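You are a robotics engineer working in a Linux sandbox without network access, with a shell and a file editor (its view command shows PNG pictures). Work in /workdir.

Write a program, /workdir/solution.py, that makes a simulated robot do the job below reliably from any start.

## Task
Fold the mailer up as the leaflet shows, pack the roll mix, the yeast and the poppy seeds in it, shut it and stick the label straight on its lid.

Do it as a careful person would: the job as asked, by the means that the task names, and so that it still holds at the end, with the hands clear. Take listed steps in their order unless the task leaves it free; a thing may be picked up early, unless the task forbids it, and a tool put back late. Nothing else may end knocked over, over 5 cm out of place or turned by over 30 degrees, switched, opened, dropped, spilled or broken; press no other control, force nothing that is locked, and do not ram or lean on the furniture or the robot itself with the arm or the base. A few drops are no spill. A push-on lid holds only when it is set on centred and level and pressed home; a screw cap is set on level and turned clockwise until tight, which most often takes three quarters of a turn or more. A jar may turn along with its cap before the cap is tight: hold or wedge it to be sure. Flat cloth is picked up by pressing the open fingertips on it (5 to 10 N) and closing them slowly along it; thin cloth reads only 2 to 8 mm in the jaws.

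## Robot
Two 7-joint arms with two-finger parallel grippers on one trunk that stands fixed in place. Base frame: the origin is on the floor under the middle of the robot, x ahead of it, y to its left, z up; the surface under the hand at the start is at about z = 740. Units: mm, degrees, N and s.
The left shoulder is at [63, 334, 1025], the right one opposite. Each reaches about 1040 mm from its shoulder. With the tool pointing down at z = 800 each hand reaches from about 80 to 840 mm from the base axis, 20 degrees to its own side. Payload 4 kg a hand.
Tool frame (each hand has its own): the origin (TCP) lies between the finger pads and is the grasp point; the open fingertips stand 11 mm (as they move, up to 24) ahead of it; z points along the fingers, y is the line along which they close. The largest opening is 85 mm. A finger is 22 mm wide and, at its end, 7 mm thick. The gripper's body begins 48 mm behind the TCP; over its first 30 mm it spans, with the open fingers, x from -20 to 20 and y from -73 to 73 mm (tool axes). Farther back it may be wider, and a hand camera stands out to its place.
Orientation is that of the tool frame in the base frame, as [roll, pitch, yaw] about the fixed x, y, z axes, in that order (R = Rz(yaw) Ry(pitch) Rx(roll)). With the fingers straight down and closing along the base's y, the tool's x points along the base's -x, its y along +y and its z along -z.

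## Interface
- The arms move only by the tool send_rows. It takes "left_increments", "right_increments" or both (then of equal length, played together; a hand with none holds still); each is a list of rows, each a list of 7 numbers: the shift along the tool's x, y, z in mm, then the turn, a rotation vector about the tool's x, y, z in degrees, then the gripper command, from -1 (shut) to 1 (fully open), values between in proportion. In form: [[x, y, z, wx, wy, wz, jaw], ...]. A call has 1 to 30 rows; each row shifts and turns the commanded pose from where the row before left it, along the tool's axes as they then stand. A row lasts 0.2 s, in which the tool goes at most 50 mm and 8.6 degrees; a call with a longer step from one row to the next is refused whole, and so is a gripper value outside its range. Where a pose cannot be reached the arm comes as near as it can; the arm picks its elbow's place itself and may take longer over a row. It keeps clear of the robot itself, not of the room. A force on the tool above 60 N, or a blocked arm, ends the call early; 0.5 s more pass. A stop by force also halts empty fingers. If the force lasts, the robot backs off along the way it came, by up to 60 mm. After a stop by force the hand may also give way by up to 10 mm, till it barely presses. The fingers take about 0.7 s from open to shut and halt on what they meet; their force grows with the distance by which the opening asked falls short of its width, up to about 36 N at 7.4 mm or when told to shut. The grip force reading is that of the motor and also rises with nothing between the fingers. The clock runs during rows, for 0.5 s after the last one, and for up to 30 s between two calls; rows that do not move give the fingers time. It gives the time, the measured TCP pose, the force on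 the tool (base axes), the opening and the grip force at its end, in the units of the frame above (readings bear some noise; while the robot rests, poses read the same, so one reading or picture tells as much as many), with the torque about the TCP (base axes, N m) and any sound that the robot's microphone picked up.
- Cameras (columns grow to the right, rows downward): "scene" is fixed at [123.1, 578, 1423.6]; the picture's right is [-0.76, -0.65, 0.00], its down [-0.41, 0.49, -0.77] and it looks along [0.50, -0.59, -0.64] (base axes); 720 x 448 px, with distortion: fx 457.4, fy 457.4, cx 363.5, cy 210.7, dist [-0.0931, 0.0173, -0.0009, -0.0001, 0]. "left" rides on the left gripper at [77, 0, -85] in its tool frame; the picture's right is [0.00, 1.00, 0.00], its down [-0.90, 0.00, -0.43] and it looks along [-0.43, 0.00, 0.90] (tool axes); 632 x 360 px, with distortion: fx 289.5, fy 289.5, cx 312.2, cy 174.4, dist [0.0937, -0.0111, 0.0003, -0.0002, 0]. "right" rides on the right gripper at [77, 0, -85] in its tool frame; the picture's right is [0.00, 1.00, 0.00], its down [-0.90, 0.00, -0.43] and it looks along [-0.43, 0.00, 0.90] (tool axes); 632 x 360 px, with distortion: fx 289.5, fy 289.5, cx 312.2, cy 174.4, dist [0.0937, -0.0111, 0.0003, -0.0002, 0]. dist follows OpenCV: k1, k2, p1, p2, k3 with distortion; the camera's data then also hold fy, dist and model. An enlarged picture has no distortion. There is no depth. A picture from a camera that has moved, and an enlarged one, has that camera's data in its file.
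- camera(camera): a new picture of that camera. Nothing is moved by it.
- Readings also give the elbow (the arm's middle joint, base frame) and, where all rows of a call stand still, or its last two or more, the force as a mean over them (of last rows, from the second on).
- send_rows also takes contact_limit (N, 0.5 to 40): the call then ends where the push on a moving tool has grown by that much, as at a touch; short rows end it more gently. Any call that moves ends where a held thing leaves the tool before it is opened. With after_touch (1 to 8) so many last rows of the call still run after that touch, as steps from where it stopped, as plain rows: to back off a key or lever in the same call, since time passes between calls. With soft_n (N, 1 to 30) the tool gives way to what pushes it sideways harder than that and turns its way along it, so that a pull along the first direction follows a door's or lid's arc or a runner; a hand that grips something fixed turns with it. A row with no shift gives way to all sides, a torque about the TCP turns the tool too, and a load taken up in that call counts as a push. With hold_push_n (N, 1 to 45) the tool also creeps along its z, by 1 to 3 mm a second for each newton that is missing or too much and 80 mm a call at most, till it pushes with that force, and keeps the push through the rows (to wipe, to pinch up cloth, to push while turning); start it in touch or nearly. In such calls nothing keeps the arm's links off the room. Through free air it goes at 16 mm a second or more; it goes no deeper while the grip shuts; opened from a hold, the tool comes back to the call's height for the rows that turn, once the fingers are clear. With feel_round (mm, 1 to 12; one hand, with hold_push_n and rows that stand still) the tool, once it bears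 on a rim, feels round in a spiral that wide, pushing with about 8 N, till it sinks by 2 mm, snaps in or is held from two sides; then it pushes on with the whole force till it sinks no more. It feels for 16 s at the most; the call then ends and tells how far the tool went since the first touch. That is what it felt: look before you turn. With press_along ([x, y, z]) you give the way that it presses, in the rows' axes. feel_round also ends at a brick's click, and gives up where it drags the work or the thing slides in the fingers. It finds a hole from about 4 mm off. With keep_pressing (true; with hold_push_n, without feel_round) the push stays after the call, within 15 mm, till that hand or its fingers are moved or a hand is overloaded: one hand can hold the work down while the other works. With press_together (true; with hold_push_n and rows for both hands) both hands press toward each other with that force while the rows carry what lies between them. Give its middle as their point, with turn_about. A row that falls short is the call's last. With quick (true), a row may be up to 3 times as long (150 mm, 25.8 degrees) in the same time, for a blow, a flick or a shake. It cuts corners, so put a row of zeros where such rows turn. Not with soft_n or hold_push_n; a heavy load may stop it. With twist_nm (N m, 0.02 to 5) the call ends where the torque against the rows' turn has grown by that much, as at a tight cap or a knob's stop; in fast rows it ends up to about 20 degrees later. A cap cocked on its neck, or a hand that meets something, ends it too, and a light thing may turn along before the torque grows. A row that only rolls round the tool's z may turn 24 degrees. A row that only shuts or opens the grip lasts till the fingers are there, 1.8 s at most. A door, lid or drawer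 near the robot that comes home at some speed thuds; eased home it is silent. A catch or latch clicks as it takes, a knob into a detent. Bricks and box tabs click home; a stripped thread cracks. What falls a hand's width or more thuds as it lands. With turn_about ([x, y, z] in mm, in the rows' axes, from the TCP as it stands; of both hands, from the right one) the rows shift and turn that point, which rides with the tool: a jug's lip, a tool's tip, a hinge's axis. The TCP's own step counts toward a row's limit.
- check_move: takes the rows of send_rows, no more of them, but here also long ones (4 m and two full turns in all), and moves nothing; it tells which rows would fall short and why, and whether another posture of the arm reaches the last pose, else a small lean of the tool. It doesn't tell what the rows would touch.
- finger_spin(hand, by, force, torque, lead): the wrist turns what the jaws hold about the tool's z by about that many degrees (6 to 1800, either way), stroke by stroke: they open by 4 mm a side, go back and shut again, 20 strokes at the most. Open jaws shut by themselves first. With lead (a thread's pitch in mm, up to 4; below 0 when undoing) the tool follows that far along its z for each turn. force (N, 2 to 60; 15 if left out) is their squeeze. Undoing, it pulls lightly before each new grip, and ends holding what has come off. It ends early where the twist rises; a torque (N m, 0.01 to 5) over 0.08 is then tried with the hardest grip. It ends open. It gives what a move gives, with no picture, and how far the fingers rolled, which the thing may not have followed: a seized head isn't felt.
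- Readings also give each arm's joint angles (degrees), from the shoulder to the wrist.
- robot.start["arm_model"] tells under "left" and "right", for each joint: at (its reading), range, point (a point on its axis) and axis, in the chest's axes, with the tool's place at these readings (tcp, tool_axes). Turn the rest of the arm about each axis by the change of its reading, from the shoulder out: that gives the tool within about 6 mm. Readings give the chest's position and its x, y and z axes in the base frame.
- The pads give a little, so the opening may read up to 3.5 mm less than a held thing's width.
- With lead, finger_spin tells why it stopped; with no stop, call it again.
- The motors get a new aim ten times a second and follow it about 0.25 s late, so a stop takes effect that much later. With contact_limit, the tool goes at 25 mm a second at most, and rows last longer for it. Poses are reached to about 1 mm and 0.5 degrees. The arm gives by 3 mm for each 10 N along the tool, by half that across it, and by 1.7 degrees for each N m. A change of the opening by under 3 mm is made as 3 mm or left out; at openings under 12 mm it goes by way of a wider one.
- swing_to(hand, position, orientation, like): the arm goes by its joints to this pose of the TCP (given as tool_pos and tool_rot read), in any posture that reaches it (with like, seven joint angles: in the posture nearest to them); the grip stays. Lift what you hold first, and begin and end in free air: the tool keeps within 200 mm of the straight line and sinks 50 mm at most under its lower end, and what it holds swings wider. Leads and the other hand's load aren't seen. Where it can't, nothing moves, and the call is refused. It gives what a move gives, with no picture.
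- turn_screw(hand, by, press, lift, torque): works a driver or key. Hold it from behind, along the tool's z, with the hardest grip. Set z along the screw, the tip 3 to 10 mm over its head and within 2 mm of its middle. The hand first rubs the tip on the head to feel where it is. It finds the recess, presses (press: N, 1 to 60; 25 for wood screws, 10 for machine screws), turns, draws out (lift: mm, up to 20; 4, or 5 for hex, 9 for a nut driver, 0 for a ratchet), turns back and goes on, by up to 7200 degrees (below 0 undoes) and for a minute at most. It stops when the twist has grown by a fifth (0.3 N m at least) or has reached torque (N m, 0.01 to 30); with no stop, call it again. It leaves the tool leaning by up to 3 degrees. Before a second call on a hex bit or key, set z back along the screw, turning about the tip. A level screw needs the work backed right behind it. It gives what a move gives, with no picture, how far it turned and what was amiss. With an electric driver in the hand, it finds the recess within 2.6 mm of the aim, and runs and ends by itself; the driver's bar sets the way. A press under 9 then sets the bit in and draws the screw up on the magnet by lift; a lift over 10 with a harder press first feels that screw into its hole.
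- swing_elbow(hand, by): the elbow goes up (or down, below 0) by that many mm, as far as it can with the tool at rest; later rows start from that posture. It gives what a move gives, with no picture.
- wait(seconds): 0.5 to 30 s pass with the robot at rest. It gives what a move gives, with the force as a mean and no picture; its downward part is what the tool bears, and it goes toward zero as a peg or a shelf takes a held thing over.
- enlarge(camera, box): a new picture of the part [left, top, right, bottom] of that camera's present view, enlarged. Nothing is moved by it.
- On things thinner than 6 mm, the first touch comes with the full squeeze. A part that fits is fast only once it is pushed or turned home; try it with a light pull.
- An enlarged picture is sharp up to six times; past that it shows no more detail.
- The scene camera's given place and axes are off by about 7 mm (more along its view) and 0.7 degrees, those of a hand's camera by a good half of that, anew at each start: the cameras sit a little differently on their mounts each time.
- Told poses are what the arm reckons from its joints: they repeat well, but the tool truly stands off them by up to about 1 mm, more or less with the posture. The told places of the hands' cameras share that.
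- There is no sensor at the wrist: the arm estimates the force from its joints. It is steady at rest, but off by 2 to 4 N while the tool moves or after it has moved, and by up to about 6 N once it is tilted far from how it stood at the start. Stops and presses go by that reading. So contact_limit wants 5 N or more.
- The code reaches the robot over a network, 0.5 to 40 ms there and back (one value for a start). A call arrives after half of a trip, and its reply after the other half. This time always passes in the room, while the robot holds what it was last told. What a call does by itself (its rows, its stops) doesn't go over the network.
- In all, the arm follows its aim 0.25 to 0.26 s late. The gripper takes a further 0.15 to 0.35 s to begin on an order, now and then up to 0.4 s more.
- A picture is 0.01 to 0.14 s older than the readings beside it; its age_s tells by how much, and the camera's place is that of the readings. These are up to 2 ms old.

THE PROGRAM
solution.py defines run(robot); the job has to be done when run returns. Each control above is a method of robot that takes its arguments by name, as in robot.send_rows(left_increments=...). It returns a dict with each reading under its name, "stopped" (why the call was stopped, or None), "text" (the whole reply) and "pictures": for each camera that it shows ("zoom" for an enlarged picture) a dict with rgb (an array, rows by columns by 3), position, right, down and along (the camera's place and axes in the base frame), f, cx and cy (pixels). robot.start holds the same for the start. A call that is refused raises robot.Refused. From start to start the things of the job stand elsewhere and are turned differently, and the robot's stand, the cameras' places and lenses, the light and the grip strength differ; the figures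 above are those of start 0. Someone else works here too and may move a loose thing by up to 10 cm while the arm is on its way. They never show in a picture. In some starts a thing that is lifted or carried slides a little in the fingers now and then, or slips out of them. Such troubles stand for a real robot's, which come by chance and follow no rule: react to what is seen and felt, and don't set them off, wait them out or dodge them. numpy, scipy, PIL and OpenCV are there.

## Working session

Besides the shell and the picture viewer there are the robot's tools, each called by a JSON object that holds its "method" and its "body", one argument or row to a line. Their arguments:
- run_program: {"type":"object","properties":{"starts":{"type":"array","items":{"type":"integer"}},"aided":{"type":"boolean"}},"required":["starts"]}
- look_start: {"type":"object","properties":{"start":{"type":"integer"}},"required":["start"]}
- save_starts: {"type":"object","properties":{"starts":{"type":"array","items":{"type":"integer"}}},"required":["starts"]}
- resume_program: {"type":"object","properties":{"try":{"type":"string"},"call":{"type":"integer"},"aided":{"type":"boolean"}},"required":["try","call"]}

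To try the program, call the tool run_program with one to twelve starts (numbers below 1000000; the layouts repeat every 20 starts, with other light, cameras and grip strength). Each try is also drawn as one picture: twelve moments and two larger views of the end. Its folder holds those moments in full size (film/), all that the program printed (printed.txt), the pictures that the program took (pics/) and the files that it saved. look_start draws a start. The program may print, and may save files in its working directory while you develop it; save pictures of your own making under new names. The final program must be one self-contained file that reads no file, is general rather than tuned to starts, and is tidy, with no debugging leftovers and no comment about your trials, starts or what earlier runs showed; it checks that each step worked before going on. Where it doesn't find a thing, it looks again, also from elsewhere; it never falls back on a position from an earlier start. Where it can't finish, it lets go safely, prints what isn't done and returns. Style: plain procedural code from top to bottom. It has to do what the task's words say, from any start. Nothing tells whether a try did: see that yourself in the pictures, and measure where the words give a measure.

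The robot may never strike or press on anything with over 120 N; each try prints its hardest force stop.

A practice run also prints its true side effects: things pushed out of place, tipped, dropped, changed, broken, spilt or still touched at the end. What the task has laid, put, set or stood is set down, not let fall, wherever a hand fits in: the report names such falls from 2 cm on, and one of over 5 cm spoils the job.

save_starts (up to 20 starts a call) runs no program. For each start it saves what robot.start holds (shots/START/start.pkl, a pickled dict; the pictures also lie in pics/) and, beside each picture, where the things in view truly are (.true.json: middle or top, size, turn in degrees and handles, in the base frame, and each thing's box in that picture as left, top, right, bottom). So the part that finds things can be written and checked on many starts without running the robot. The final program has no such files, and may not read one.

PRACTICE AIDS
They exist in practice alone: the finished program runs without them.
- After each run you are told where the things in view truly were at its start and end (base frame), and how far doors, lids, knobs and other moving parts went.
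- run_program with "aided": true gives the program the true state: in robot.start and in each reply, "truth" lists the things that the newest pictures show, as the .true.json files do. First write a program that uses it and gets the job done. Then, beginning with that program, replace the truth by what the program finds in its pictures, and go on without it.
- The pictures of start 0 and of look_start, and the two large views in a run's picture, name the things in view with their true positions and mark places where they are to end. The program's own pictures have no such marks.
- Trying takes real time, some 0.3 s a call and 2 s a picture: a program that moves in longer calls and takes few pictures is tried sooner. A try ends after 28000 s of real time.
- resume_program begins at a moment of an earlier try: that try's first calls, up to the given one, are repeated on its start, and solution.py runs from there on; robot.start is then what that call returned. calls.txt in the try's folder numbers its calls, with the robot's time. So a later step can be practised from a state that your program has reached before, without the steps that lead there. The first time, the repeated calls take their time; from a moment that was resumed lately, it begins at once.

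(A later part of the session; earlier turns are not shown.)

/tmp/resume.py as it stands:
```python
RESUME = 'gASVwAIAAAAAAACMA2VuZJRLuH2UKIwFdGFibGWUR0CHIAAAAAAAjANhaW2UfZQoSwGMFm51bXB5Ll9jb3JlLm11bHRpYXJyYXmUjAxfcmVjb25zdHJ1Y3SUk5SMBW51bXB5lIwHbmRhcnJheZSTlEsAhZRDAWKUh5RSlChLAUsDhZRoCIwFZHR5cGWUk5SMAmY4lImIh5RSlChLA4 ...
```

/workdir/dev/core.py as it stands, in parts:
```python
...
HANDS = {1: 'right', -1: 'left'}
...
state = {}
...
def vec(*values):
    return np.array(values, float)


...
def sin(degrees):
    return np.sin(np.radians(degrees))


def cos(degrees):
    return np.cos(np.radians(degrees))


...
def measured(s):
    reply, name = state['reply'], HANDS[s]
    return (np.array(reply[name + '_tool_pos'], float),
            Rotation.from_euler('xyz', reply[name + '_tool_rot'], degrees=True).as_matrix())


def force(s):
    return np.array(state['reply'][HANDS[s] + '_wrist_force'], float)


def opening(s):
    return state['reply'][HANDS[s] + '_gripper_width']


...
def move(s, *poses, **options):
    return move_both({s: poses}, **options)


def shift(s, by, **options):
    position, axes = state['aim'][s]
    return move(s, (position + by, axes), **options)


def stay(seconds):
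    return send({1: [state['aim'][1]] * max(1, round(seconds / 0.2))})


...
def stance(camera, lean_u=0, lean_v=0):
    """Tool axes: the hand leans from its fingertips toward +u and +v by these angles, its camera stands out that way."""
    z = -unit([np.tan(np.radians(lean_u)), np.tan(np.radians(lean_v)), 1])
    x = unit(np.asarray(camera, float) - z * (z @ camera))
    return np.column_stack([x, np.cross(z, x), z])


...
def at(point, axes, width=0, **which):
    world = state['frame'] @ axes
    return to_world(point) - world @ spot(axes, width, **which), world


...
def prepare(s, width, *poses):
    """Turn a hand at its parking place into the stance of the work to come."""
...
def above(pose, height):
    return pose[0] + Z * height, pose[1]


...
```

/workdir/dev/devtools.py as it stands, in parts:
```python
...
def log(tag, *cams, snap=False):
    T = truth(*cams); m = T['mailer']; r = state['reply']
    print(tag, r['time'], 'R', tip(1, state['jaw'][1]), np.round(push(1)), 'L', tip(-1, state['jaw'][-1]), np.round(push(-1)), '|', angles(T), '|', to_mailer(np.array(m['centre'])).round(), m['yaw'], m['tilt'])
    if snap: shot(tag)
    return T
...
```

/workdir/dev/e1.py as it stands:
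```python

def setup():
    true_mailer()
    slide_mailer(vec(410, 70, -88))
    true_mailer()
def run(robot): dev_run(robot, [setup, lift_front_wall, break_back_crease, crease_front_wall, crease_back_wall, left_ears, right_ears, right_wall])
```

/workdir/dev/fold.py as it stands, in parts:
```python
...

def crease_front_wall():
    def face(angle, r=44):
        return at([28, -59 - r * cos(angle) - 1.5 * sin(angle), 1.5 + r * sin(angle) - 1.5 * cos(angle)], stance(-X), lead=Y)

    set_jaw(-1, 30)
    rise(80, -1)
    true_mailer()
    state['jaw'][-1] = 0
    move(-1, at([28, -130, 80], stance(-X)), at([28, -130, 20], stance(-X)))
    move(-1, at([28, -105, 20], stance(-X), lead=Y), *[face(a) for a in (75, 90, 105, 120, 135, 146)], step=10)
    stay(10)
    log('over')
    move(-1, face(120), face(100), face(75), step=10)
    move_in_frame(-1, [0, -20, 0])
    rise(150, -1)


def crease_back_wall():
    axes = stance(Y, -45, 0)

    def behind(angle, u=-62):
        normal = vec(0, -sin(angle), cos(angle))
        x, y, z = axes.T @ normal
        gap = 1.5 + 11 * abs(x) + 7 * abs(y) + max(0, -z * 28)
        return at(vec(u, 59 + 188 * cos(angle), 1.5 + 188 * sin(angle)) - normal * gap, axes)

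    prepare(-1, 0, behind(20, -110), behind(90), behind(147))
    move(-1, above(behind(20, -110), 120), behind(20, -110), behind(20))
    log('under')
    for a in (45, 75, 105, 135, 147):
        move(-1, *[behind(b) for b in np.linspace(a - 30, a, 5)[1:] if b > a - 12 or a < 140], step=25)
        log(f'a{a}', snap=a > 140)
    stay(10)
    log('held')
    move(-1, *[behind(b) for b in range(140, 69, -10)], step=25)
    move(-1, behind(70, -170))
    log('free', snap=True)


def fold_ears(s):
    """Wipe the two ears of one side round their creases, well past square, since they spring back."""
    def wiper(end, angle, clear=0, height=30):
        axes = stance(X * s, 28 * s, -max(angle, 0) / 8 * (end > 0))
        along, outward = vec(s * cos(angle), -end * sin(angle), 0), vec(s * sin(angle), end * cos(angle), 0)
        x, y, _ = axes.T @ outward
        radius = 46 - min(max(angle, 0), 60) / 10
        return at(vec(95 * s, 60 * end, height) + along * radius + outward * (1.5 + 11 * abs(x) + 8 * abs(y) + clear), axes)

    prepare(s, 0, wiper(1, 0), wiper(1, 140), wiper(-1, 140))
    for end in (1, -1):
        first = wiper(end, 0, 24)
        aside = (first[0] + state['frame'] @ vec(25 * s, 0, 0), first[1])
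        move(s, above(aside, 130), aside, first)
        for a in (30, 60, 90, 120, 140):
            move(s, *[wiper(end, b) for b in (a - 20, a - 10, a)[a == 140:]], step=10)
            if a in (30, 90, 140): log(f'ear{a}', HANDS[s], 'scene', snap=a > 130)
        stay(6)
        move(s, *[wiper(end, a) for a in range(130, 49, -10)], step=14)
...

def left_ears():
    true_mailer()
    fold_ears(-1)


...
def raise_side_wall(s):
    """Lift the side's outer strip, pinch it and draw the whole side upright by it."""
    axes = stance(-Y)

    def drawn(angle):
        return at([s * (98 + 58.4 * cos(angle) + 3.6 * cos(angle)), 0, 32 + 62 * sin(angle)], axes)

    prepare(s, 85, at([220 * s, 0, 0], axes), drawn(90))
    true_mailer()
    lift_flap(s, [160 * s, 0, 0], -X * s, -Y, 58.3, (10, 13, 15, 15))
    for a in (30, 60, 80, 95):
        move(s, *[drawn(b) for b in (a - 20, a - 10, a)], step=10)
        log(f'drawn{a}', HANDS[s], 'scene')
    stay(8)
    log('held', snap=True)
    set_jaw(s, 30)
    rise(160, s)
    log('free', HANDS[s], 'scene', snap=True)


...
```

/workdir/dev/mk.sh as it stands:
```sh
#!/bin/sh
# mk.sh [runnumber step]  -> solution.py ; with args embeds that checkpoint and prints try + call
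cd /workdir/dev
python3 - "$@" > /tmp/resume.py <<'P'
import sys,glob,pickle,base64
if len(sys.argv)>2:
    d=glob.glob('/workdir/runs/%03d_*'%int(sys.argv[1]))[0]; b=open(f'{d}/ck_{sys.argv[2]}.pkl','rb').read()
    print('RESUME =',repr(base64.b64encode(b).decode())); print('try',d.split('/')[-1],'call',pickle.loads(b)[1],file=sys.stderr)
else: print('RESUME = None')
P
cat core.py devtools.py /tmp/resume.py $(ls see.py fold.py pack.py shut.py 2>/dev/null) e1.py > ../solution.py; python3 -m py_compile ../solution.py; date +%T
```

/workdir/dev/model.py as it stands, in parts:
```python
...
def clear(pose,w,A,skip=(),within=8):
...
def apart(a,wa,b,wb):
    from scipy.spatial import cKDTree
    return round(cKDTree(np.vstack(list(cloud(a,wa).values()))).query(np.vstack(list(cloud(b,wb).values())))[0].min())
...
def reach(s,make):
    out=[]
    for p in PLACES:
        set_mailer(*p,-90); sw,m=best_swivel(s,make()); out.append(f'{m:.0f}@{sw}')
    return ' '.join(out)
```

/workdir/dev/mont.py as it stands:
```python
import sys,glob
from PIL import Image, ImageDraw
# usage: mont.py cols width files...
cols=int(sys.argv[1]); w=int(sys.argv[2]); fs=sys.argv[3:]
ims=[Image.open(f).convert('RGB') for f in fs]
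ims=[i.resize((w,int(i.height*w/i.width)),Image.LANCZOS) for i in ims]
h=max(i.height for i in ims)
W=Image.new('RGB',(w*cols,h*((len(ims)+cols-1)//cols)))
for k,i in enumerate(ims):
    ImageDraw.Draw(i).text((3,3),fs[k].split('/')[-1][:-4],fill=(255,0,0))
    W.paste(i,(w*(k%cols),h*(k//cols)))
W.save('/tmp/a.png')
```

View /tmp/a.png

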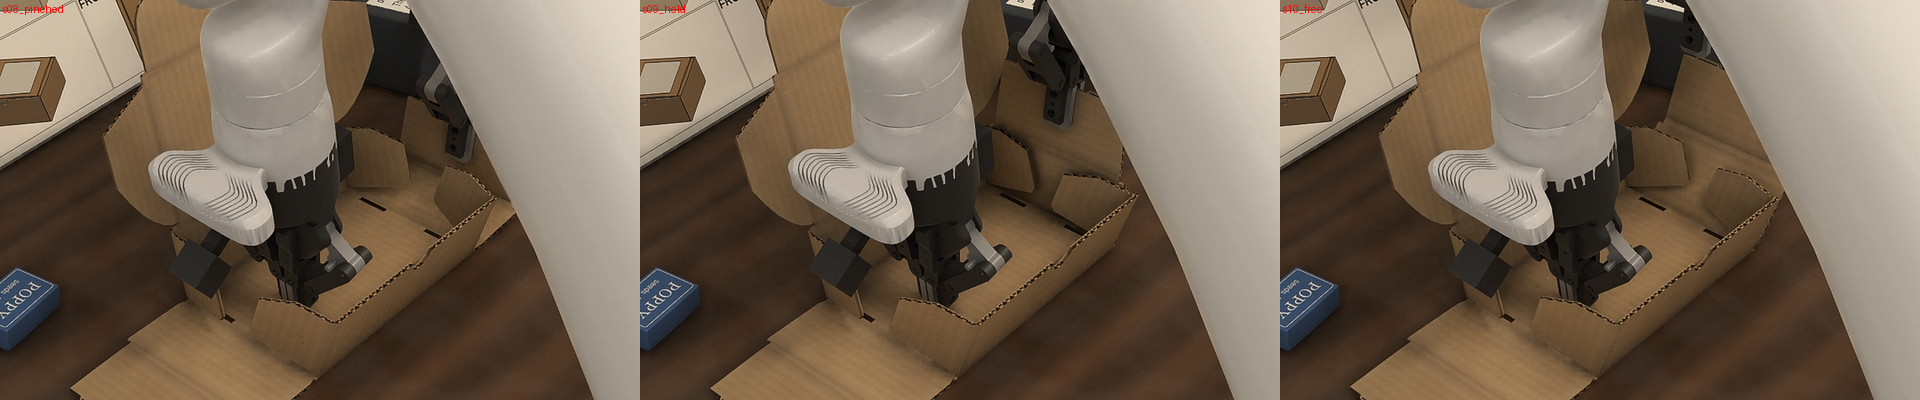

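```bash
cd /workdir
cat >> dev/fold.py <<'E'


def roll_side_wall(s):
    """Roll the inner wall over with one finger while the other one comes down outside the outer wall, then squeeze the two."""
    axes, width = stance(-Y), 50

    def finger(u, z):
        return at([u * s, 0, z], axes, width, pad=X * s)

    state['jaw'][s] = width
    log('start', HANDS[s], 'scene')
    move(s, finger(175, 150), finger(175, 92))
    for u, z in ((125, 96), (95, 96), (75, 86), (62, 72), (56, 60), (53, 45), (52, 30)):
        move(s, finger(u, z), step=10)
        log(f'roll{u}', HANDS[s], 'scene', snap=z in (72, 30))
    for gap in (36, 24, 14):
        state['jaw'][s] = gap
        move(s, at([101 * s, 0, 30], axes, gap, pad=-X * s), step=4)
        stay(0.4)
        log(f'gap{gap}', HANDS[s], 'scene')
    state['jaw'][s] = 0
    move(s, at([95 * s, 0, 30], axes), step=4)
    stay(1)
    log('shut', HANDS[s], 'scene', snap=True)
    print(opening(s))


def right_roll():
    roll_side_wall(1)
E
sed -i 's/right_wall\])/right_wall, right_roll])/' dev/e1.py; dev/mk.sh 30 end
```

```text
21:27:50try 030_start1 call 234
```

{"method": "resume_program", "body": {
  "try": "030_start1",
  "call": 234,
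  "aided": true
}}

```text
start 1: the program ran to its end; ended at 356 s after 46 calls; force stops 0; side effects: kit box is still touched; kit box right side is still touched; kit box right inner is still touched; picture: runs/031_start1/film.png
truly, at the start (base frame, mm): mailer middle [401.0, 103.0, 741.0], turned -104.0 degrees; roll mix middle [614.0, 396.0, 756.0], turned -65.0 degrees; mailer inside top [405.0, 102.0, 743.0], turned -104.0 degrees; yeast middle [407.0, 440.0, 750.0], turned -83.0 degrees; poppy seeds middle [559.0, 270.0, 750.0], turned 98.0 degrees; label middle [534.0, -235.0, 815.0], turned -78.0 degrees; mailer right back ear middle [456.0, -36.0, 741.0], turned to 0.0 degrees (shut 90.0, open 0.0); mailer right lid wing middle [546.0, -44.0, 741.0], turned to 0.0 degrees (shut 90.0, open 0.0); mailer right wall top middle [363.0, -53.0, 741.0], turned to 0.0 degrees (shut 90.0, open 0.0); mailer right outer wall middle [370.0, -21.0, 741.0], turned to -0.0 degrees (shut 90.0, open 0.0); mailer right inner wall middle [355.0, -84.0, 741.0], turned to 0.0 degrees (shut 90.0, open 0.0); label feeder middle [569.0, -227.0, 777.0], turned -78.0 degrees; mailer back wall middle [486.0, 82.0, 741.0], turned to -0.0 degrees (shut 90.0, open 0.0); mailer lid middle [570.0, 61.0, 741.0], turned to -0.0 degrees (shut 90.0, open 0.0); mailer right front ear middle [288.0, 6.0, 741.0], turned to -0.0 degrees (shut 90.0, open 0.0); mailer left inner wall middle [446.0, 289.0, 741.0], turned to 0.0 degrees (shut 90.0, open 0.0)
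truly, at the end (base frame, mm): mailer middle [415.0, 76.0, 741.0], turned -92.0 degrees; roll mix middle [614.0, 396.0, 756.0], turned -65.0 degrees; mailer inside top [419.0, 76.0, 743.0], turned -92.0 degrees; yeast middle [407.0, 440.0, 750.0], turned -83.0 degrees; poppy seeds middle [559.0, 270.0, 750.0], turned 98.0 degrees; mailer right wall top middle [412.0, -21.0, 803.0], turned to 25.1 degrees (shut 90.0, open 0.0); mailer right inner wall middle [413.0, -1.0, 784.0], turned to 114.3 degrees (shut 90.0, open 0.0); mailer right outer wall middle [412.0, -23.0, 771.0], turned to 89.6 degrees (shut 90.0, open 0.0); mailer right front ear middle [372.0, -18.0, 774.0], turned to 89.6 degrees (shut 90.0, open 0.0); mailer right back ear middle [453.0, -21.0, 775.0], turned to 89.4 degrees (shut 90.0, open 0.0); mailer left front ear middle [378.0, 177.0, 774.0], turned to 79.8 degrees (shut 90.0, open 0.0); mailer left back ear middle [461.0, 177.0, 775.0], turned to 71.9 degrees (shut 90.0, open 0.0); mailer left outer wall middle [419.0, 203.0, 742.0], turned to 0.6 degrees (shut 90.0, open 0.0); mailer front wall middle [350.0, 78.0, 769.0], turned to 76.7 degrees (shut 90.0, open 0.0); mailer back wall middle [482.0, 74.0, 770.0], turned to 74.6 degrees (shut 90.0, open 0.0); mailer right lid wing middle [493.0, -33.0, 857.0], turned to 27.3 degrees (shut 90.0, open 0.0)
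truly, parts that move: mailer right back ear turns from 90 (shut) to 0 (open) degrees: 0 at the start, -4.2 to 123.2 on the way, 89.4 at the end; mailer right lid wing turns from 90 (shut) to 0 (open) degrees: 0 at the start, 0 to 55.1 on the way, 27.3 at the end; mailer right wall top turns from 90 (shut) to 0 (open) degrees: 0 at the start, -2.2 to 25.1 on the way, 25.1 at the end; mailer right outer wall turns from 90 (shut) to 0 (open) degrees: -0 at the start, -0.2 to 92.2 on the way, 89.6 at the end; mailer right inner wall turns from 90 (shut) to 0 (open) degrees: 0 at the start, -1.3 to 114.3 on the way, 114.3 at the end; mailer back wall turns from 90 (shut) to 0 (open) degrees: -0 at the start, -0 to 92.3 on the way, 74.6 at the end; mailer lid turns from 90 (shut) to 0 (open) degrees: -0 at the start, -1.4 to 13.6 on the way, -0.6 at the end; mailer right front ear turns from 90 (shut) to 0 (open) degrees: -0 at the start, -6.7 to 137.8 on the way, 89.6 at the end
start 336.0 R [ 93.5   0.2 162.7] [-1. -0.  3.] L [-47.   -5.8   4.6] [  2.  -1. -37.] | BW=71 FW=77 LBE=72 LFE=80 RIW=26 RLW=27 | [-0.  1.  1.] -92.0 0
roll125 339.3 R [150.1   0.1  96.1] [-2. -2.  2.] L [-46.9  -5.7   4.6] [  2.  -1. -37.] | BW=71 FW=77 LBE=72 LFE=80 RFE=83 RIW=34 RLW=27 ROW=69 RWT=2 | [-0.  1.  1.] -92.0 0
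roll95 340.4 R [120.6   0.2  96. ] [-2. -1.  2.] L [-46.9  -5.7   4.6] [  2.  -1. -37.] | BW=71 FW=77 LBE=72 LFE=80 RFE=87 RIW=37 RLW=27 ROW=83 RWT=3 | [-0.  1.  1.] -92.0 0
roll75 341.6 R [100.4  -0.2  86.2] [-2.  1.  0.] L [-46.9  -5.7   4.6] [  1.  -1. -37.] | FW=77 LBE=72 LFE=80 RBE=90 RFE=90 RIW=50 RLW=27 ROW=90 RWT=6 | [-0.  1.  1.] -92.0 0
roll62 342.5 R [87.5  0.2 72.4] [-1. -0. -1.] L [-46.9  -5.7   4.6] [  2.  -1. -37.] | BW=71 FW=77 LBE=72 LFE=80 RBE=93 RFE=94 RIW=71 ROW=91 RWT=11 | [-0.  1.  1.] -92.0 0
roll56 343.7 R [80.6 -0.1 60.6] [-1. -1. -1.] L [-46.9  -5.7   4.6] [  2.  -1. -37.] | BW=71 FW=77 LBE=72 LFE=80 RBE=94 RFE=95 RIW=86 RLW=27 ROW=92 RWT=12 | [-0.  1.  1.] -92.0 0
roll53 344.6 R [78.2  0.1 45.1] [-1.  1. -0.] L [-46.9  -5.7   4.6] [  2.  -1. -36.] | BW=71 FW=77 LBE=72 LFE=80 RBE=92 RFE=92 RIW=104 RLW=27 ROW=91 RWT=12 | [-0.  1.  1.] -92.0 0
roll52 345.6 R [75.4  0.6 34.2] [ 0. -0. -5.] L [-46.9  -5.7   4.6] [  2.  -1. -36.] | BW=71 FW=77 LBE=72 LFE=80 RBE=91 RFE=91 RIW=113 ROW=90 RWT=12 | [-0.  1.  1.] -92.0 0
gap36 348.4 R [78.9  0.7 33. ] [ 5. -1. -2.] L [-46.9  -5.7   4.6] [  2.  -1. -37.] | BW=72 FW=77 LBE=72 LFE=80 RBE=89 RFE=90 RIW=113 RLW=27 ROW=90 RWT=17 | [-0.  1.  1.] -92.0 0
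gap24 350.8 R [81.3  0.3 32.7] [ 9. -1. -1.] L [-46.8  -5.7   4.6] [  1.  -1. -37.] | BW=73 FW=77 LBE=72 LFE=80 RBE=89 RFE=90 RIW=113 RLW=27 ROW=90 RWT=20 | [-0.  1.  1.] -92.0 0
gap14 353.2 R [85.1 -0.1 33.1] [12. -2. -1.] L [-46.   -5.9   4.9] [  1.  -0. -37.] | BW=74 FW=77 LBE=72 LFE=80 RBE=89 RFE=90 RIW=114 RLW=27 ROW=90 RWT=23 | [2. 0. 1.] -92.0 0
shut 355.6 R [86.3 -0.2 33.2] [10. -0. -3.] L [-46.   -5.9   4.9] [  1.  -0. -37.] | BW=75 FW=77 LBE=72 LFE=80 RBE=89 RFE=90 RIW=114 RLW=27 ROW=90 RWT=25 | [2. 0. 1.] -92.0 0
31.6
real 53
```

```bash
cd /workdir
python3 - <<'E'
p='/workdir/dev/fold.py'; t=open(p).read()
t=t.replace('''def crease_front_wall():''','''def insist(s, pose, limit=30):
    """Reach a pose against a load, by aiming beyond it as far as the arm gives."""
    move(s, pose, step=8)
    for _ in range(4):
        lacking = pose[0] - measured(s)[0]
        if np.linalg.norm(lacking) < 1 or np.linalg.norm(force(s)) > limit:
            return
        shift(s, lacking * 1.2, step=3)


def crease_front_wall():''')
t=t.replace('''for a in (75, 90, 105, 120, 135, 146)], step=10)
    stay(10)
    log('over')
    move(-1, face(120)''','''for a in (75, 90, 105, 120, 135)], step=10)
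    insist(-1, face(151))
    log('over')
    stay(10)
    log('over')
    move(-1, face(138), face(120)''')
a=t.index('def crease_back_wall'); b=t.index('def left_ears')
t=t[:a]+'''def crease_back_wall():
    def behind(angle, r=188, lean=45, u=-62):
        axes, normal = stance(Y, -lean, 0), vec(0, -sin(angle), cos(angle))
        x, y, z = axes.T @ normal
        gap = 1.5 + 11 * abs(x) + 7 * abs(y) + max(0, -z * 28)
        return at(vec(u, 59 + r * cos(angle), 1.5 + r * sin(angle)) - normal * gap, axes)

    over = [behind(a) for a in range(70, 131, 10)] + [behind(134, 140, 35), behind(136, 90, 20, -45), behind(138, 48, 10, -30)]
    prepare(-1, 0, behind(20, u=-110), behind(90), *over[-4:])
    move(-1, above(behind(20, u=-110), 120), behind(20, u=-110), *[behind(a) for a in range(20, 70, 10)], *over, step=25)
    log('a138')
    insist(-1, behind(151, 48, 10, -30))
    log('a151', snap=True)
    stay(10)
    log('held')
    move(-1, *over[::-1], behind(70, u=-170), step=25)
    log('free')


def fold_ears(s):
    """Wipe the two ears of one side round their creases, well past square, since they spring back."""
    def wiper(end, angle, clear=0):
        axes = stance(X * s, 28 * s, -np.clip(angle, 0, 100) / 4 * (end > 0))
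        along, outward = vec(s * cos(angle), -end * sin(angle), 0), vec(s * sin(angle), end * cos(angle), 0)
        x, y, _ = axes.T @ outward
        radius, height = np.interp(angle, [0, 60], [46, 42]), np.interp(angle, [60, 100], [30, 18])
        return at(vec(95 * s, 60 * end, height) + along * radius + outward * (1.5 + 11 * abs(x) + 8 * abs(y) + clear), axes)

    prepare(s, 0, wiper(1, 0), wiper(1, 125), wiper(-1, 125))
    for end in (1, -1):
        first = wiper(end, 0, 24)
        aside = (first[0] + state['frame'] @ vec(25 * s, 0, 0), first[1])
        move(s, above(aside, 130), aside, first)
        move(s, *[wiper(end, a) for a in range(5, 126, 10)], step=10)
        log('ear', HANDS[s], 'scene')
        stay(6)
        move(s, *[wiper(end, a) for a in range(120, 49, -10)], step=14)
        move(s, wiper(end, 40, 10), (aside[0] + Z * 20, aside[1]), above(aside, 130))
        log('ear free', HANDS[s], 'scene')


'''+t[b:]
t=t.replace('''    for a in (30, 60, 80, 95):
        move(s, *[drawn(b) for b in (a - 20, a - 10, a)], step=10)
        log(f'drawn{a}', HANDS[s], 'scene')
''','''    move(s, *[drawn(a) for a in range(12, 93, 10)], step=10)
''')
t=t.replace('''    for u, z in ((125, 96), (95, 96), (75, 86), (62, 72), (56, 60), (53, 45), (52, 30)):
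        move(s, finger(u, z), step=10)
        log(f'roll{u}', HANDS[s], 'scene', snap=z in (72, 30))
''','''    move(s, *[finger(u, z) for u, z in ((125, 96), (95, 96), (75, 86), (62, 72), (56, 60), (53, 45))], step=10)
    log('roll45', HANDS[s], 'scene')
    move(s, finger(52, 30), step=10)
    log('roll30', HANDS[s], 'scene')
''')
open(p,'w').write(t)
E
cat > /tmp/c.py <<'E'
exec(open('/workdir/dev/model.py').read())
def wiper(s,end, angle, clear=0,k=4):
    axes = stance(X * s, 28 * s, -np.clip(angle, 0, 100) / k * (end > 0))
    along, outward = vec(s * cos(angle), -end * sin(angle), 0), vec(s * sin(angle), end * cos(angle), 0)
    x, y, _ = axes.T @ outward
    radius, height = np.interp(angle, [0, 60], [46, 42]), np.interp(angle, [60, 100], [30, 18])
    return at(vec(95 * s, 60 * end, height) + along * radius + outward * (1.5 + 11 * abs(x) + 8 * abs(y) + clear), axes)
for k in (4,3.3):
  for end in (1,-1):
    for a in (0,20,40,60,80,100,115,125):
        print(k,end,a,clear(wiper(1,end,a,k=k),0,dict(FW=88,BW=88,RBE=a if end>0 else 70,RFE=a if end<0 else 0)))
  for s in (1,-1): print(reach(s,lambda:[wiper(s,1,0,k=k),wiper(s,1,125,k=k),wiper(s,-1,125,k=k)]))
def behind(angle, r=188, lean=45, u=-62):
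    axes, normal = stance(Y, -lean, 0), vec(0, -sin(angle), cos(angle))
    x, y, z = axes.T @ normal
    gap = 1.5 + 11 * abs(x) + 7 * abs(y) + max(0, -z * 28)
    return at(vec(u, 59 + r * cos(angle), 1.5 + r * sin(angle)) - normal * gap, axes)
for a in ((130,),(134,140,35),(136,90,20,-45),(138,48,10,-30),(151,48,10,-30)):
    print(a,clear(behind(*a),0,dict(FW=88,BW=a[0])), apart(behind(*a),0,at([190,0,3],stance(X,8,0),85),85))
E
python3 /tmp/c.py
```

```text
4 1 0 finger/RBE:0
4 1 20 finger/RBE:0
4 1 40 finger/RBE:0
4 1 60 finger/RBE:0
4 1 80 finger/RBE:0
4 1 100 finger/RBE:0 knuckle/RFE:4 finger/ROW:8
4 1 115 finger/RBE:0 knuckle/RFE:1 finger/ROW:8 finger/base:8
4 1 125 finger/RBE:0 knuckle/RFE:0 knuckle/FW:5 finger/base:8
4 -1 0 finger/RFE:0
4 -1 20 finger/RFE:0
4 -1 40 finger/RFE:0
4 -1 60 finger/RFE:0
4 -1 80 finger/RFE:0
4 -1 100 finger/RFE:0
4 -1 115 finger/RFE:0 knuckle/RBE:8
4 -1 125 finger/RFE:0 knuckle/RBE:5 knuckle/RFE:7
-180@20 20@-20 15@10 32@-10 13@0
5@0 -180@20 20@0 15@20 6@10
3.3 1 0 finger/RBE:0
3.3 1 20 finger/RBE:0
3.3 1 40 finger/RBE:0
3.3 1 60 finger/RBE:0
3.3 1 80 finger/RBE:0
3.3 1 100 finger/RBE:0 knuckle/RFE:0 finger/ROW:8
3.3 1 115 finger/RBE:0 knuckle/RFE:0 knuckle/FW:5 finger/ROW:8 finger/base:8
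3.3 1 125 finger/RBE:0 knuckle/FW:0 knuckle/RFE:0 finger/base:8
3.3 -1 0 finger/RFE:0
3.3 -1 20 finger/RFE:0
3.3 -1 40 finger/RFE:0
3.3 -1 60 finger/RFE:0
3.3 -1 80 finger/RFE:0
3.3 -1 100 finger/RFE:0
3.3 -1 115 finger/RFE:0 knuckle/RBE:8
3.3 -1 125 finger/RFE:0 knuckle/RBE:5 knuckle/RFE:7
-180@20 13@-20 11@10 29@-20 10@-10
1@0 -180@20 16@-10 10@20 1@10
(130,) finger/TF:0 215
(134, 140, 35) finger/L:0 207
(136, 90, 20, -45) finger/L:0 177
(138, 48, 10, -30) finger/BW:0 finger/L:2 140
(151, 48, 10, -30) finger/BW:0 finger/L:1 139
```

```bash
cat > /tmp/c.py <<'E'
exec(open('/workdir/dev/model.py').read())
def wiper(s,end, angle, lu,lv,az,h):
    axes = stance(vec(s*cos(az),-sin(az),0), lu * s, -lv)
    along, outward = vec(s * cos(angle), -end * sin(angle), 0), vec(s * sin(angle), end * cos(angle), 0)
    x, y, _ = axes.T @ outward
    return at(vec(95 * s, 60 * end, h) + along * 42 + outward * (1.5 + 11 * abs(x) + 8 * abs(y)), axes)
for lu,lv,az,h in ((28,12,0,24),(28,16,0,24),(20,14,0,24),(28,10,30,22),(20,10,30,22),(20,8,45,22),(15,5,60,22),(28,8,-30,22),(15,12,0,20)):
    print(lu,lv,az,h,[clear(wiper(1,1,a,lu,lv,az,h),0,dict(FW=88,BW=89,RBE=a),skip=[('finger','RBE')],within=14) for a in (90,125)])
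    print('    ',[reach(s,lambda:[wiper(s,1,0,28,0,0,30),wiper(s,1,125,lu,lv,az,h),wiper(s,-1,125,28,0,0,20)]) for s in (1,-1)])
E
python3 /tmp/c.py
```

```text
28 12 0 24 ['knuckle/RLW:1', 'knuckle/RLW:0 knuckle/L:14']
     ['11@20 27@10 27@20 41@20 24@10', '15@10 11@20 31@20 28@20 18@20']
28 16 0 24 ['knuckle/RLW:7', 'knuckle/RLW:4']
     ['7@20 25@0 24@20 38@10 20@10', '12@10 8@20 27@20 24@20 14@20']
20 14 0 24 ['knuckle/RLW:4', 'knuckle/RLW:3 knuckle/L:8']
     ['11@10 31@0 26@20 38@10 25@10', '17@0 8@20 32@10 24@20 16@10']
28 10 30 22 ['finger/ROW:13', 'knuckle/RLW:1 body/RLW:11 finger/base:13']
     ['13@20 29@10 29@20 18@20 25@20', '16@20 13@20 33@20 30@20 20@20']
20 10 30 22 ['knuckle/RLW:13 body/RLW:14', 'knuckle/RLW:0 body/RLW:12 knuckle/RBE:14']
     ['14@10 31@0 28@20 19@10 28@10', '19@10 12@20 36@10 29@20 21@10']
20 8 45 22 ['box/RLW:6', 'knuckle/RLW:5 box/RLW:6 body/RLW:8 box/L:11']
     ['15@10 31@0 32@10 28@0 28@10', '19@10 14@20 32@10 31@20 22@10']
15 5 60 22 ['box/RLW:0', 'box/RLW:0 box/L:5 body/RLW:7 knuckle/RLW:11 knuckle/RBE:14']
     ['15@0 27@-20 32@0 23@-20 19@0', '19@0 16@10 20@0 33@10 22@0']
28 8 -30 22 ['knuckle/RLW:0 finger/ROW:13', 'knuckle/RLW:0 body/RLW:6 knuckle/L:6 finger/base:13 knuckle/RBE:14']
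     ['15@20 23@20 31@20 45@20 27@20', '19@20 15@20 35@20 32@20 22@20']
15 12 0 20 ['knuckle/RLW:1 finger/ROW:13', 'knuckle/RLW:1 knuckle/L:3 finger/base:13 finger/ROW:14 knuckle/RBE:14']
     ['14@0 31@0 29@20 32@10 27@10', '19@0 9@10 18@20 26@20 19@10']
```

```bash
cat > /tmp/c.py <<'E'
exec(open('/workdir/dev/model.py').read())
def wiper(s,end, angle, lu,lv,az,h):
    axes = stance(vec(s*cos(az),-sin(az),0), lu * s, -lv)
    along, outward = vec(s * cos(angle), -end * sin(angle), 0), vec(s * sin(angle), end * cos(angle), 0)
    x, y, _ = axes.T @ outward
    return at(vec(95 * s, 60 * end, h) + along * 42 + outward * (1.5 + 11 * abs(x) + 8 * abs(y)), axes)
for lu,lv,az,h in ((28,20,0,26),(28,16,30,22),(20,16,45,22),(20,14,60,22),(10,14,75,22),(10,16,90,22),(25,14,90,22),(20,18,30,22)):
    print(lu,lv,az,h,[clear(wiper(1,1,a,lu,lv,az,h),0,dict(FW=88,BW=89,RBE=a),skip=[('finger','RBE'),('finger','base'),('finger','ROW')],within=20) for a in (90,125)])
    print('    ',[reach(s,lambda:[wiper(s,1,0,28,0,0,30),wiper(s,1,125,lu,lv,az,h),wiper(s,-1,125,28,0,0,20)]) for s in (1,-1)])
E
python3 /tmp/c.py
```

```text
28 20 0 26 ['knuckle/RLW:14 finger/table:19 knuckle/RFE:20', 'knuckle/RLW:9 knuckle/RFE:13 finger/table:19 knuckle/FW:19']
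     ['2@20 22@-10 20@20 36@0 17@0', '8@10 4@20 24@10 20@20 10@20']
28 16 30 22 ['finger/table:16', 'knuckle/RLW:3 finger/table:16 knuckle/RBE:18 knuckle/RFE:19 knuckle/FW:20']
     ['7@20 25@20 24@20 39@10 20@10', '12@10 8@20 25@20 24@20 14@20']
20 16 45 22 ['finger/table:17', 'knuckle/RLW:11 finger/table:17 knuckle/RBE:19']
     ['9@10 30@10 25@10 27@0 24@0', '15@20 6@10 30@10 22@20 15@20']
20 14 60 22 ['box/RLW:13 finger/table:17', 'box/RLW:13 finger/table:17 knuckle/RBE:20']
     ['10@10 27@0 26@10 34@-10 25@0', '17@20 8@20 32@0 24@20 16@20']
10 14 75 22 ['box/RLW:13 knuckle/RBE:16 finger/table:18', 'box/RLW:14 box/L:18 finger/table:18 knuckle/RBE:18']
     ['14@20 -4@-20 29@-10 -4@-20 28@-20', '19@20 8@20 28@-20 24@0 19@20']
10 16 90 22 ['knuckle/RBE:16 finger/table:18 box/RLW:20', 'finger/table:18 knuckle/RBE:18 box/L:20 box/RLW:20']
     ['13@20 31@20 27@20 -20@-20 28@20', '19@20 6@20 35@20 22@20 17@20']
25 14 90 22 ['box/RLW:14 finger/table:17 knuckle/RBE:20', 'box/RLW:13 finger/table:17 knuckle/RBE:18']
     ['9@30 28@20 26@10 25@-10 23@20', '15@30 9@20 30@10 25@20 16@20']
20 18 30 22 ['knuckle/RLW:16 finger/table:17 knuckle/RFE:17', 'knuckle/RLW:7 knuckle/FW:16 finger/table:17 knuckle/RFE:17 knuckle/RBE:19']
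     ['7@0 29@10 23@10 42@0 22@0', '14@20 4@10 28@0 20@20 13@20']
```

```bash
cd /workdir; python3 - <<'E'
p='/workdir/dev/fold.py'; t=open(p).read()
t=t.replace('''        axes = stance(X * s, 28 * s, -np.clip(angle, 0, 100) / 4 * (end > 0))
''','''        dodge = np.interp(angle, [20, 90], [0, 1]) * (end > 0)
        axes = stance(vec(s * cos(60 * dodge), -sin(60 * dodge), 0), (28 - 8 * dodge) * s, -14 * dodge)
''').replace('[30, 18])','[30, 22])')
open(p,'w').write(t)
E
cat > /tmp/c.py <<'E'
exec(open('/workdir/dev/model.py').read())
def wiper(s,end, angle, clear=0):
    dodge = np.interp(angle, [20, 90], [0, 1]) * (end > 0)
    axes = stance(vec(s * cos(60 * dodge), -sin(60 * dodge), 0), (28 - 8 * dodge) * s, -14 * dodge)
    along, outward = vec(s * cos(angle), -end * sin(angle), 0), vec(s * sin(angle), end * cos(angle), 0)
    x, y, _ = axes.T @ outward
    radius, height = np.interp(angle, [0, 60], [46, 42]), np.interp(angle, [60, 100], [30, 22])
    return at(vec(95 * s, 60 * end, height) + along * radius + outward * (1.5 + 11 * abs(x) + 8 * abs(y) + clear), axes)
for a in (0,15,30,45,60,75,90,125):
    print(a,clear(wiper(1,1,a),0,dict(FW=88,BW=89,RBE=a),skip=[('finger','RBE'),('finger','base'),('finger','ROW'),('finger','table')],within=16), apart(wiper(1,1,a),0,at([-45,0,3],stance(-X,-15,0)),0))
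E
python3 /tmp/c.py; dev/mk.sh 29 crease_front_wall
```

```text
0 box/RLW:9 171
15 box/RLW:9 170
30 box/RLW:6 163
45 box/RLW:4 152
60 box/RLW:4 135
75 box/RLW:7 116
90 box/RLW:13 100
125 box/RLW:13 74
21:53:52try 029_start1 call 68
```

```bash
cd /workdir; python3 - <<'E'
for p in ('/workdir/dev/fold.py','/tmp/c.py'):
    t=open(p).read()
    t=t.replace("np.interp(angle, [20, 90], [0, 1]) * (end > 0)","np.interp(angle, [40, 100], [0, 1]) * (end > 0)").replace("(28 - 8 * dodge) * s, -14 * dodge)","(30 - 10 * dodge) * s, np.interp(angle, [0, 50], [0, -14]) * (end > 0))")
    open(p,'w').write(t)
E
python3 /tmp/c.py; dev/mk.sh 29 crease_front_wall
```

```text
0 box/RLW:13 174
15 box/RLW:14 173
30 box/RLW:15 170
45  162
60  148
75  128
90 box/RLW:15 106
125 box/RLW:13 74
21:54:01try 029_start1 call 68
```

{"method": "resume_program", "body": {
  "try": "029_start1",
  "call": 68,
  "aided": true
}}

```text
start 1: the program ran to its end; ended at 331 s after 122 calls; force stops 0; side effects: kit box is still touched; kit box lid is still touched; picture: runs/032_start1/film.png
truly, at the start (base frame, mm): mailer middle [401.0, 103.0, 741.0], turned -104.0 degrees; roll mix middle [614.0, 396.0, 756.0], turned -65.0 degrees; mailer inside top [405.0, 102.0, 743.0], turned -104.0 degrees; yeast middle [407.0, 440.0, 750.0], turned -83.0 degrees; poppy seeds middle [559.0, 270.0, 750.0], turned 98.0 degrees; label middle [534.0, -235.0, 815.0], turned -78.0 degrees; mailer right back ear middle [456.0, -36.0, 741.0], turned to 0.0 degrees (shut 90.0, open 0.0); mailer right lid wing middle [546.0, -44.0, 741.0], turned to 0.0 degrees (shut 90.0, open 0.0); mailer right wall top middle [363.0, -53.0, 741.0], turned to 0.0 degrees (shut 90.0, open 0.0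); mailer right outer wall middle [370.0, -21.0, 741.0], turned to -0.0 degrees (shut 90.0, open 0.0); mailer right inner wall middle [355.0, -84.0, 741.0], turned to 0.0 degrees (shut 90.0, open 0.0); label feeder middle [569.0, -227.0, 777.0], turned -78.0 degrees; mailer back wall middle [486.0, 82.0, 741.0], turned to -0.0 degrees (shut 90.0, open 0.0); mailer lid middle [570.0, 61.0, 741.0], turned to -0.0 degrees (shut 90.0, open 0.0); mailer right front ear middle [288.0, 6.0, 741.0], turned to -0.0 degrees (shut 90.0, open 0.0); mailer left inner wall middle [446.0, 289.0, 741.0], turned to 0.0 degrees (shut 90.0, open 0.0)
truly, at the end (base frame, mm): mailer middle [395.0, 77.0, 741.0], turned -87.0 degrees; roll mix middle [614.0, 396.0, 756.0], turned -65.0 degrees; mailer inside top [399.0, 77.0, 743.0], turned -87.0 degrees; yeast middle [407.0, 440.0, 750.0], turned -83.0 degrees; poppy seeds middle [559.0, 270.0, 750.0], turned 98.0 degrees; label middle [534.0, -235.0, 815.0], turned -78.0 degrees; mailer right inner wall middle [404.0, -111.0, 755.0], turned to 26.6 degrees (shut 90.0, open 0.0); mailer back wall middle [461.0, 80.0, 770.0], turned to 76.4 degrees (shut 90.0, open 0.0); mailer right wall top middle [403.0, -83.0, 742.0], turned to 0.5 degrees (shut 90.0, open 0.0); mailer left outer wall middle [389.0, 204.0, 742.0], turned to 0.8 degrees (shut 90.0, open 0.0); mailer left back ear middle [460.0, 200.0, 767.0], turned to -11.8 degrees (shut 90.0, open 0.0); mailer right outer wall middle [401.0, -51.0, 742.0], turned to 0.4 degrees (shut 90.0, open 0.0); mailer front wall middle [333.0, 74.0, 770.0], turned to 83.2 degrees (shut 90.0, open 0.0); mailer right front ear middle [363.0, -28.0, 772.0], turned to 72.0 degrees (shut 90.0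, open 0.0); mailer right back ear middle [476.0, -39.0, 766.0], turned to -22.9 degrees (shut 90.0, open 0.0); mailer left front ear middle [318.0, 193.0, 768.0], turned to -20.9 degrees (shut 90.0, open 0.0)
truly, parts that move: mailer right back ear turns from 90 (shut) to 0 (open) degrees: 0 at the start, -68.4 to 0.3 on the way, -22.9 at the end; mailer right lid wing turns from 90 (shut) to 0 (open) degrees: 0 at the start, 0 to 0.4 on the way, 0.1 at the end; mailer right wall top turns from 90 (shut) to 0 (open) degrees: 0 at the start, -0.2 to 11.6 on the way, 0.5 at the end; mailer right outer wall turns from 90 (shut) to 0 (open) degrees: -0 at the start, -4 to 15.6 on the way, 0.4 at the end; mailer right inner wall turns from 90 (shut) to 0 (open) degrees: 0 at the start, 0 to 59.1 on the way, 26.6 at the end; mailer back wall turns from 90 (shut) to 0 (open) degrees: -0 at the start, -0 to 159.1 on the way, 76.4 at the end; mailer lid turns from 90 (shut) to 0 (open) degrees: -0 at the start, -8 to 6.1 on the way, -4.6 at the end; mailer right front ear turns from 90 (shut) to 0 (open) degrees: -0 at the start, -44.4 to 124.9 on the way, 72 at the end
BW=151 FW=90 LBE=-35 L=2 RBE=-35 | [-1.  1.  1.] -93.0 0
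held 174.0 R [190.3  -2.    3.4] [ -2.   0. -35.] L [-33.6  16.2  23. ] [ -2.  -3. -11.] | BW=159 FW=82 LBE=-68 L=-8 RBE=-68 | [-1.  1.  1.] -93.0 0
free 179.9 R [190.3  -2.    3.4] [ -3.   0. -35.] L [-169.2  142.4  171.8] [-1. -1. -1.] | BW=97 FW=82 LBE=-38 RBE=-38 RFE=-21 | [-1.  1.  2.] -93.0 0
  ! 187.8 ['swing -1 sw 20 margin 12']
ear 195.1 R [190.8  -3.2   2.2] [ -1.   1. -33.] L [-85.3  22.2  24.6] [ 5. -6. -8.] | BW=143 LBE=-13 RBE=-38 RFE=-21 | [  2. -17.   1.] -89.0 0
ear free 207.6 R [190.6  -3.1   2.1] [ -0.   1. -32.] L [-166.1   92.7  160.2] [-0. -1.  0.] | LBE=-12 RBE=-38 RFE=-21 | [  1. -17.   2.] -89.0 0
ear 213.7 R [190.6  -3.    2.1] [ -0.   1. -32.] L [-84.1 -17.3  23.7] [ 6. -1. -2.] | LBE=-12 LFE=-21 RFE=-21 ROW=4 | [  2. -17.   9.] -89.0 4
ear free 224.1 R [190.6  -2.9   2.1] [ -0.   1. -32.] L [-166.6  -94.7  160.1] [0. 0. 2.] | LFE=-21 RBE=-38 RFE=-21 | [  1. -17.   2.] -89.0 0
  ! 231.6 ['stopped in row 3 (right hand): the held thing left the tool; the commanded pose is now the measured one']
ear 245.2 R [82.  18.1 21.9] [-2.  0.  2.] L [-45.4  19.7   4.8] [  3.   1. -42.] | BW=77 FW=87 LBE=-12 RBE=-28 RFE=-21 | [-1.  1.  2.] -88.0 0
ear free 256.9 R [166.5  94.2 160.6] [-2. -1.  2.] L [-45.6  20.    4.5] [  3.   0. -42.] | BW=77 FW=87 LBE=-12 LFE=-21 L=-5 | [-1.  2.  2.] -88.0 0
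ear 263.0 R [ 82.9 -17.1  22.4] [-1. -1.  1.] L [-45.6  20.2   4.5] [  2.  -0. -41.] | BW=77 FW=91 LBE=-12 LFE=-21 RBE=-25 RFE=125 | [-1.  3.  2.] -87.0 0
ear free 273.4 R [167.1 -93.8 160.5] [-1. -0.  3.] L [-45.6  20.3   4.5] [  3.  -0. -42.] | BW=77 FW=88 LBE=-12 LFE=-21 L=-5 RFE=72 | [-1.  3.  2.] -87.0 0
flap -0.2 [-17.3  -0.8  -2.9] 296.8 R [137.6  -0.   50.6] [-2. -0. -0.] L [-45.3  18.5   4.7] [ 12.  -0. -43.] | BW=77 FW=87 LBE=-12 RBE=-24 RFE=72 RIW=59 ROW=2 RWT=12 | [0. 0. 1.] -87.0 0
flap -2.6 [-16.    1.4  -6.8] 307.1 R [132.8  -0.1  49.9] [-2.  0.  3.] L [-45.   18.5   4.7] [ 14.  -1. -42.] | BW=77 FW=85 LBE=-12 RBE=-23 RFE=72 RIW=50 ROW=14 RWT=10 | [0. 0. 1.] -87.0 0
flap -2.2 [-17.8   1.2  -7.1] 317.9 R [132.6  -0.2  48.7] [-1.  0.  2.] L [-44.6  18.6   4.5] [ 15.  -1. -43.] | BW=76 FW=83 LBE=-12 RBE=-23 RFE=72 RIW=50 ROW=15 RWT=10 | [0. 0. 1.] -87.0 0
flap -2.6 [-18.9   1.6  -6.7] 328.8 R [132.2   0.1  49.1] [-2. -1.  4.] L [-44.3  18.6   4.5] [ 15.  -0. -44.] | BW=76 FW=83 LBE=-12 RBE=-23 RFE=72 RIW=50 ROW=16 RWT=10 | [0. 0. 1.] -87.0 0
FAILED in right_wall a flap does not come up
```

```bash
cd /workdir; head -8 runs/032_start1/printed.txt; python3 dev/mont.py 2 800 runs/032_start1/s*.png
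```

```text
over 120.9 R [190.4  -1.7   3.5] [ -2.  -1. -35.] L [ 27.8 -28.2  24.4] [  3.  11. -20.] | BW=25 FW=146 LFE=-19 RFE=-19 | [-1.  1.  1.] -93.0 0
over 131.9 R [190.4  -1.7   3.5] [ -2.  -1. -35.] L [ 27.7 -25.7  20.8] [  1.   7. -10.] | BW=25 FW=152 LFE=-44 RFE=-44 | [-1.  1.  1.] -93.0 0
a138 158.1 R [190.4  -1.9   3.5] [ -2.  -0. -34.] L [-28.7  30.3  43.7] [ 3.  0. -4.] | BW=135 FW=90 L=2 RFE=-21 | [-1.  1.  2.] -93.0 0
a151 162.7 R [190.4  -2.    3.4] [ -2.  -0. -36.] L [-28.7  20.1  30.2] [ -7.  -5. -22.] | BW=151 FW=90 LBE=-35 L=2 RBE=-35 | [-1.  1.  1.] -93.0 0
held 174.0 R [190.3  -2.    3.4] [ -2.   0. -35.] L [-33.6  16.2  23. ] [ -2.  -3. -11.] | BW=159 FW=82 LBE=-68 L=-8 RBE=-68 | [-1.  1.  1.] -93.0 0
free 179.9 R [190.3  -2.    3.4] [ -3.   0. -35.] L [-169.2  142.4  171.8] [-1. -1. -1.] | BW=97 FW=82 LBE=-38 RBE=-38 RFE=-21 | [-1.  1.  2.] -93.0 0
  ! 187.8 ['swing -1 sw 20 margin 12']
ear 195.1 R [190.8  -3.2   2.2] [ -1.   1. -33.] L [-85.3  22.2  24.6] [ 5. -6. -8.] | BW=143 LBE=-13 RBE=-38 RFE=-21 | [  2. -17.   1.] -89.0 0
```

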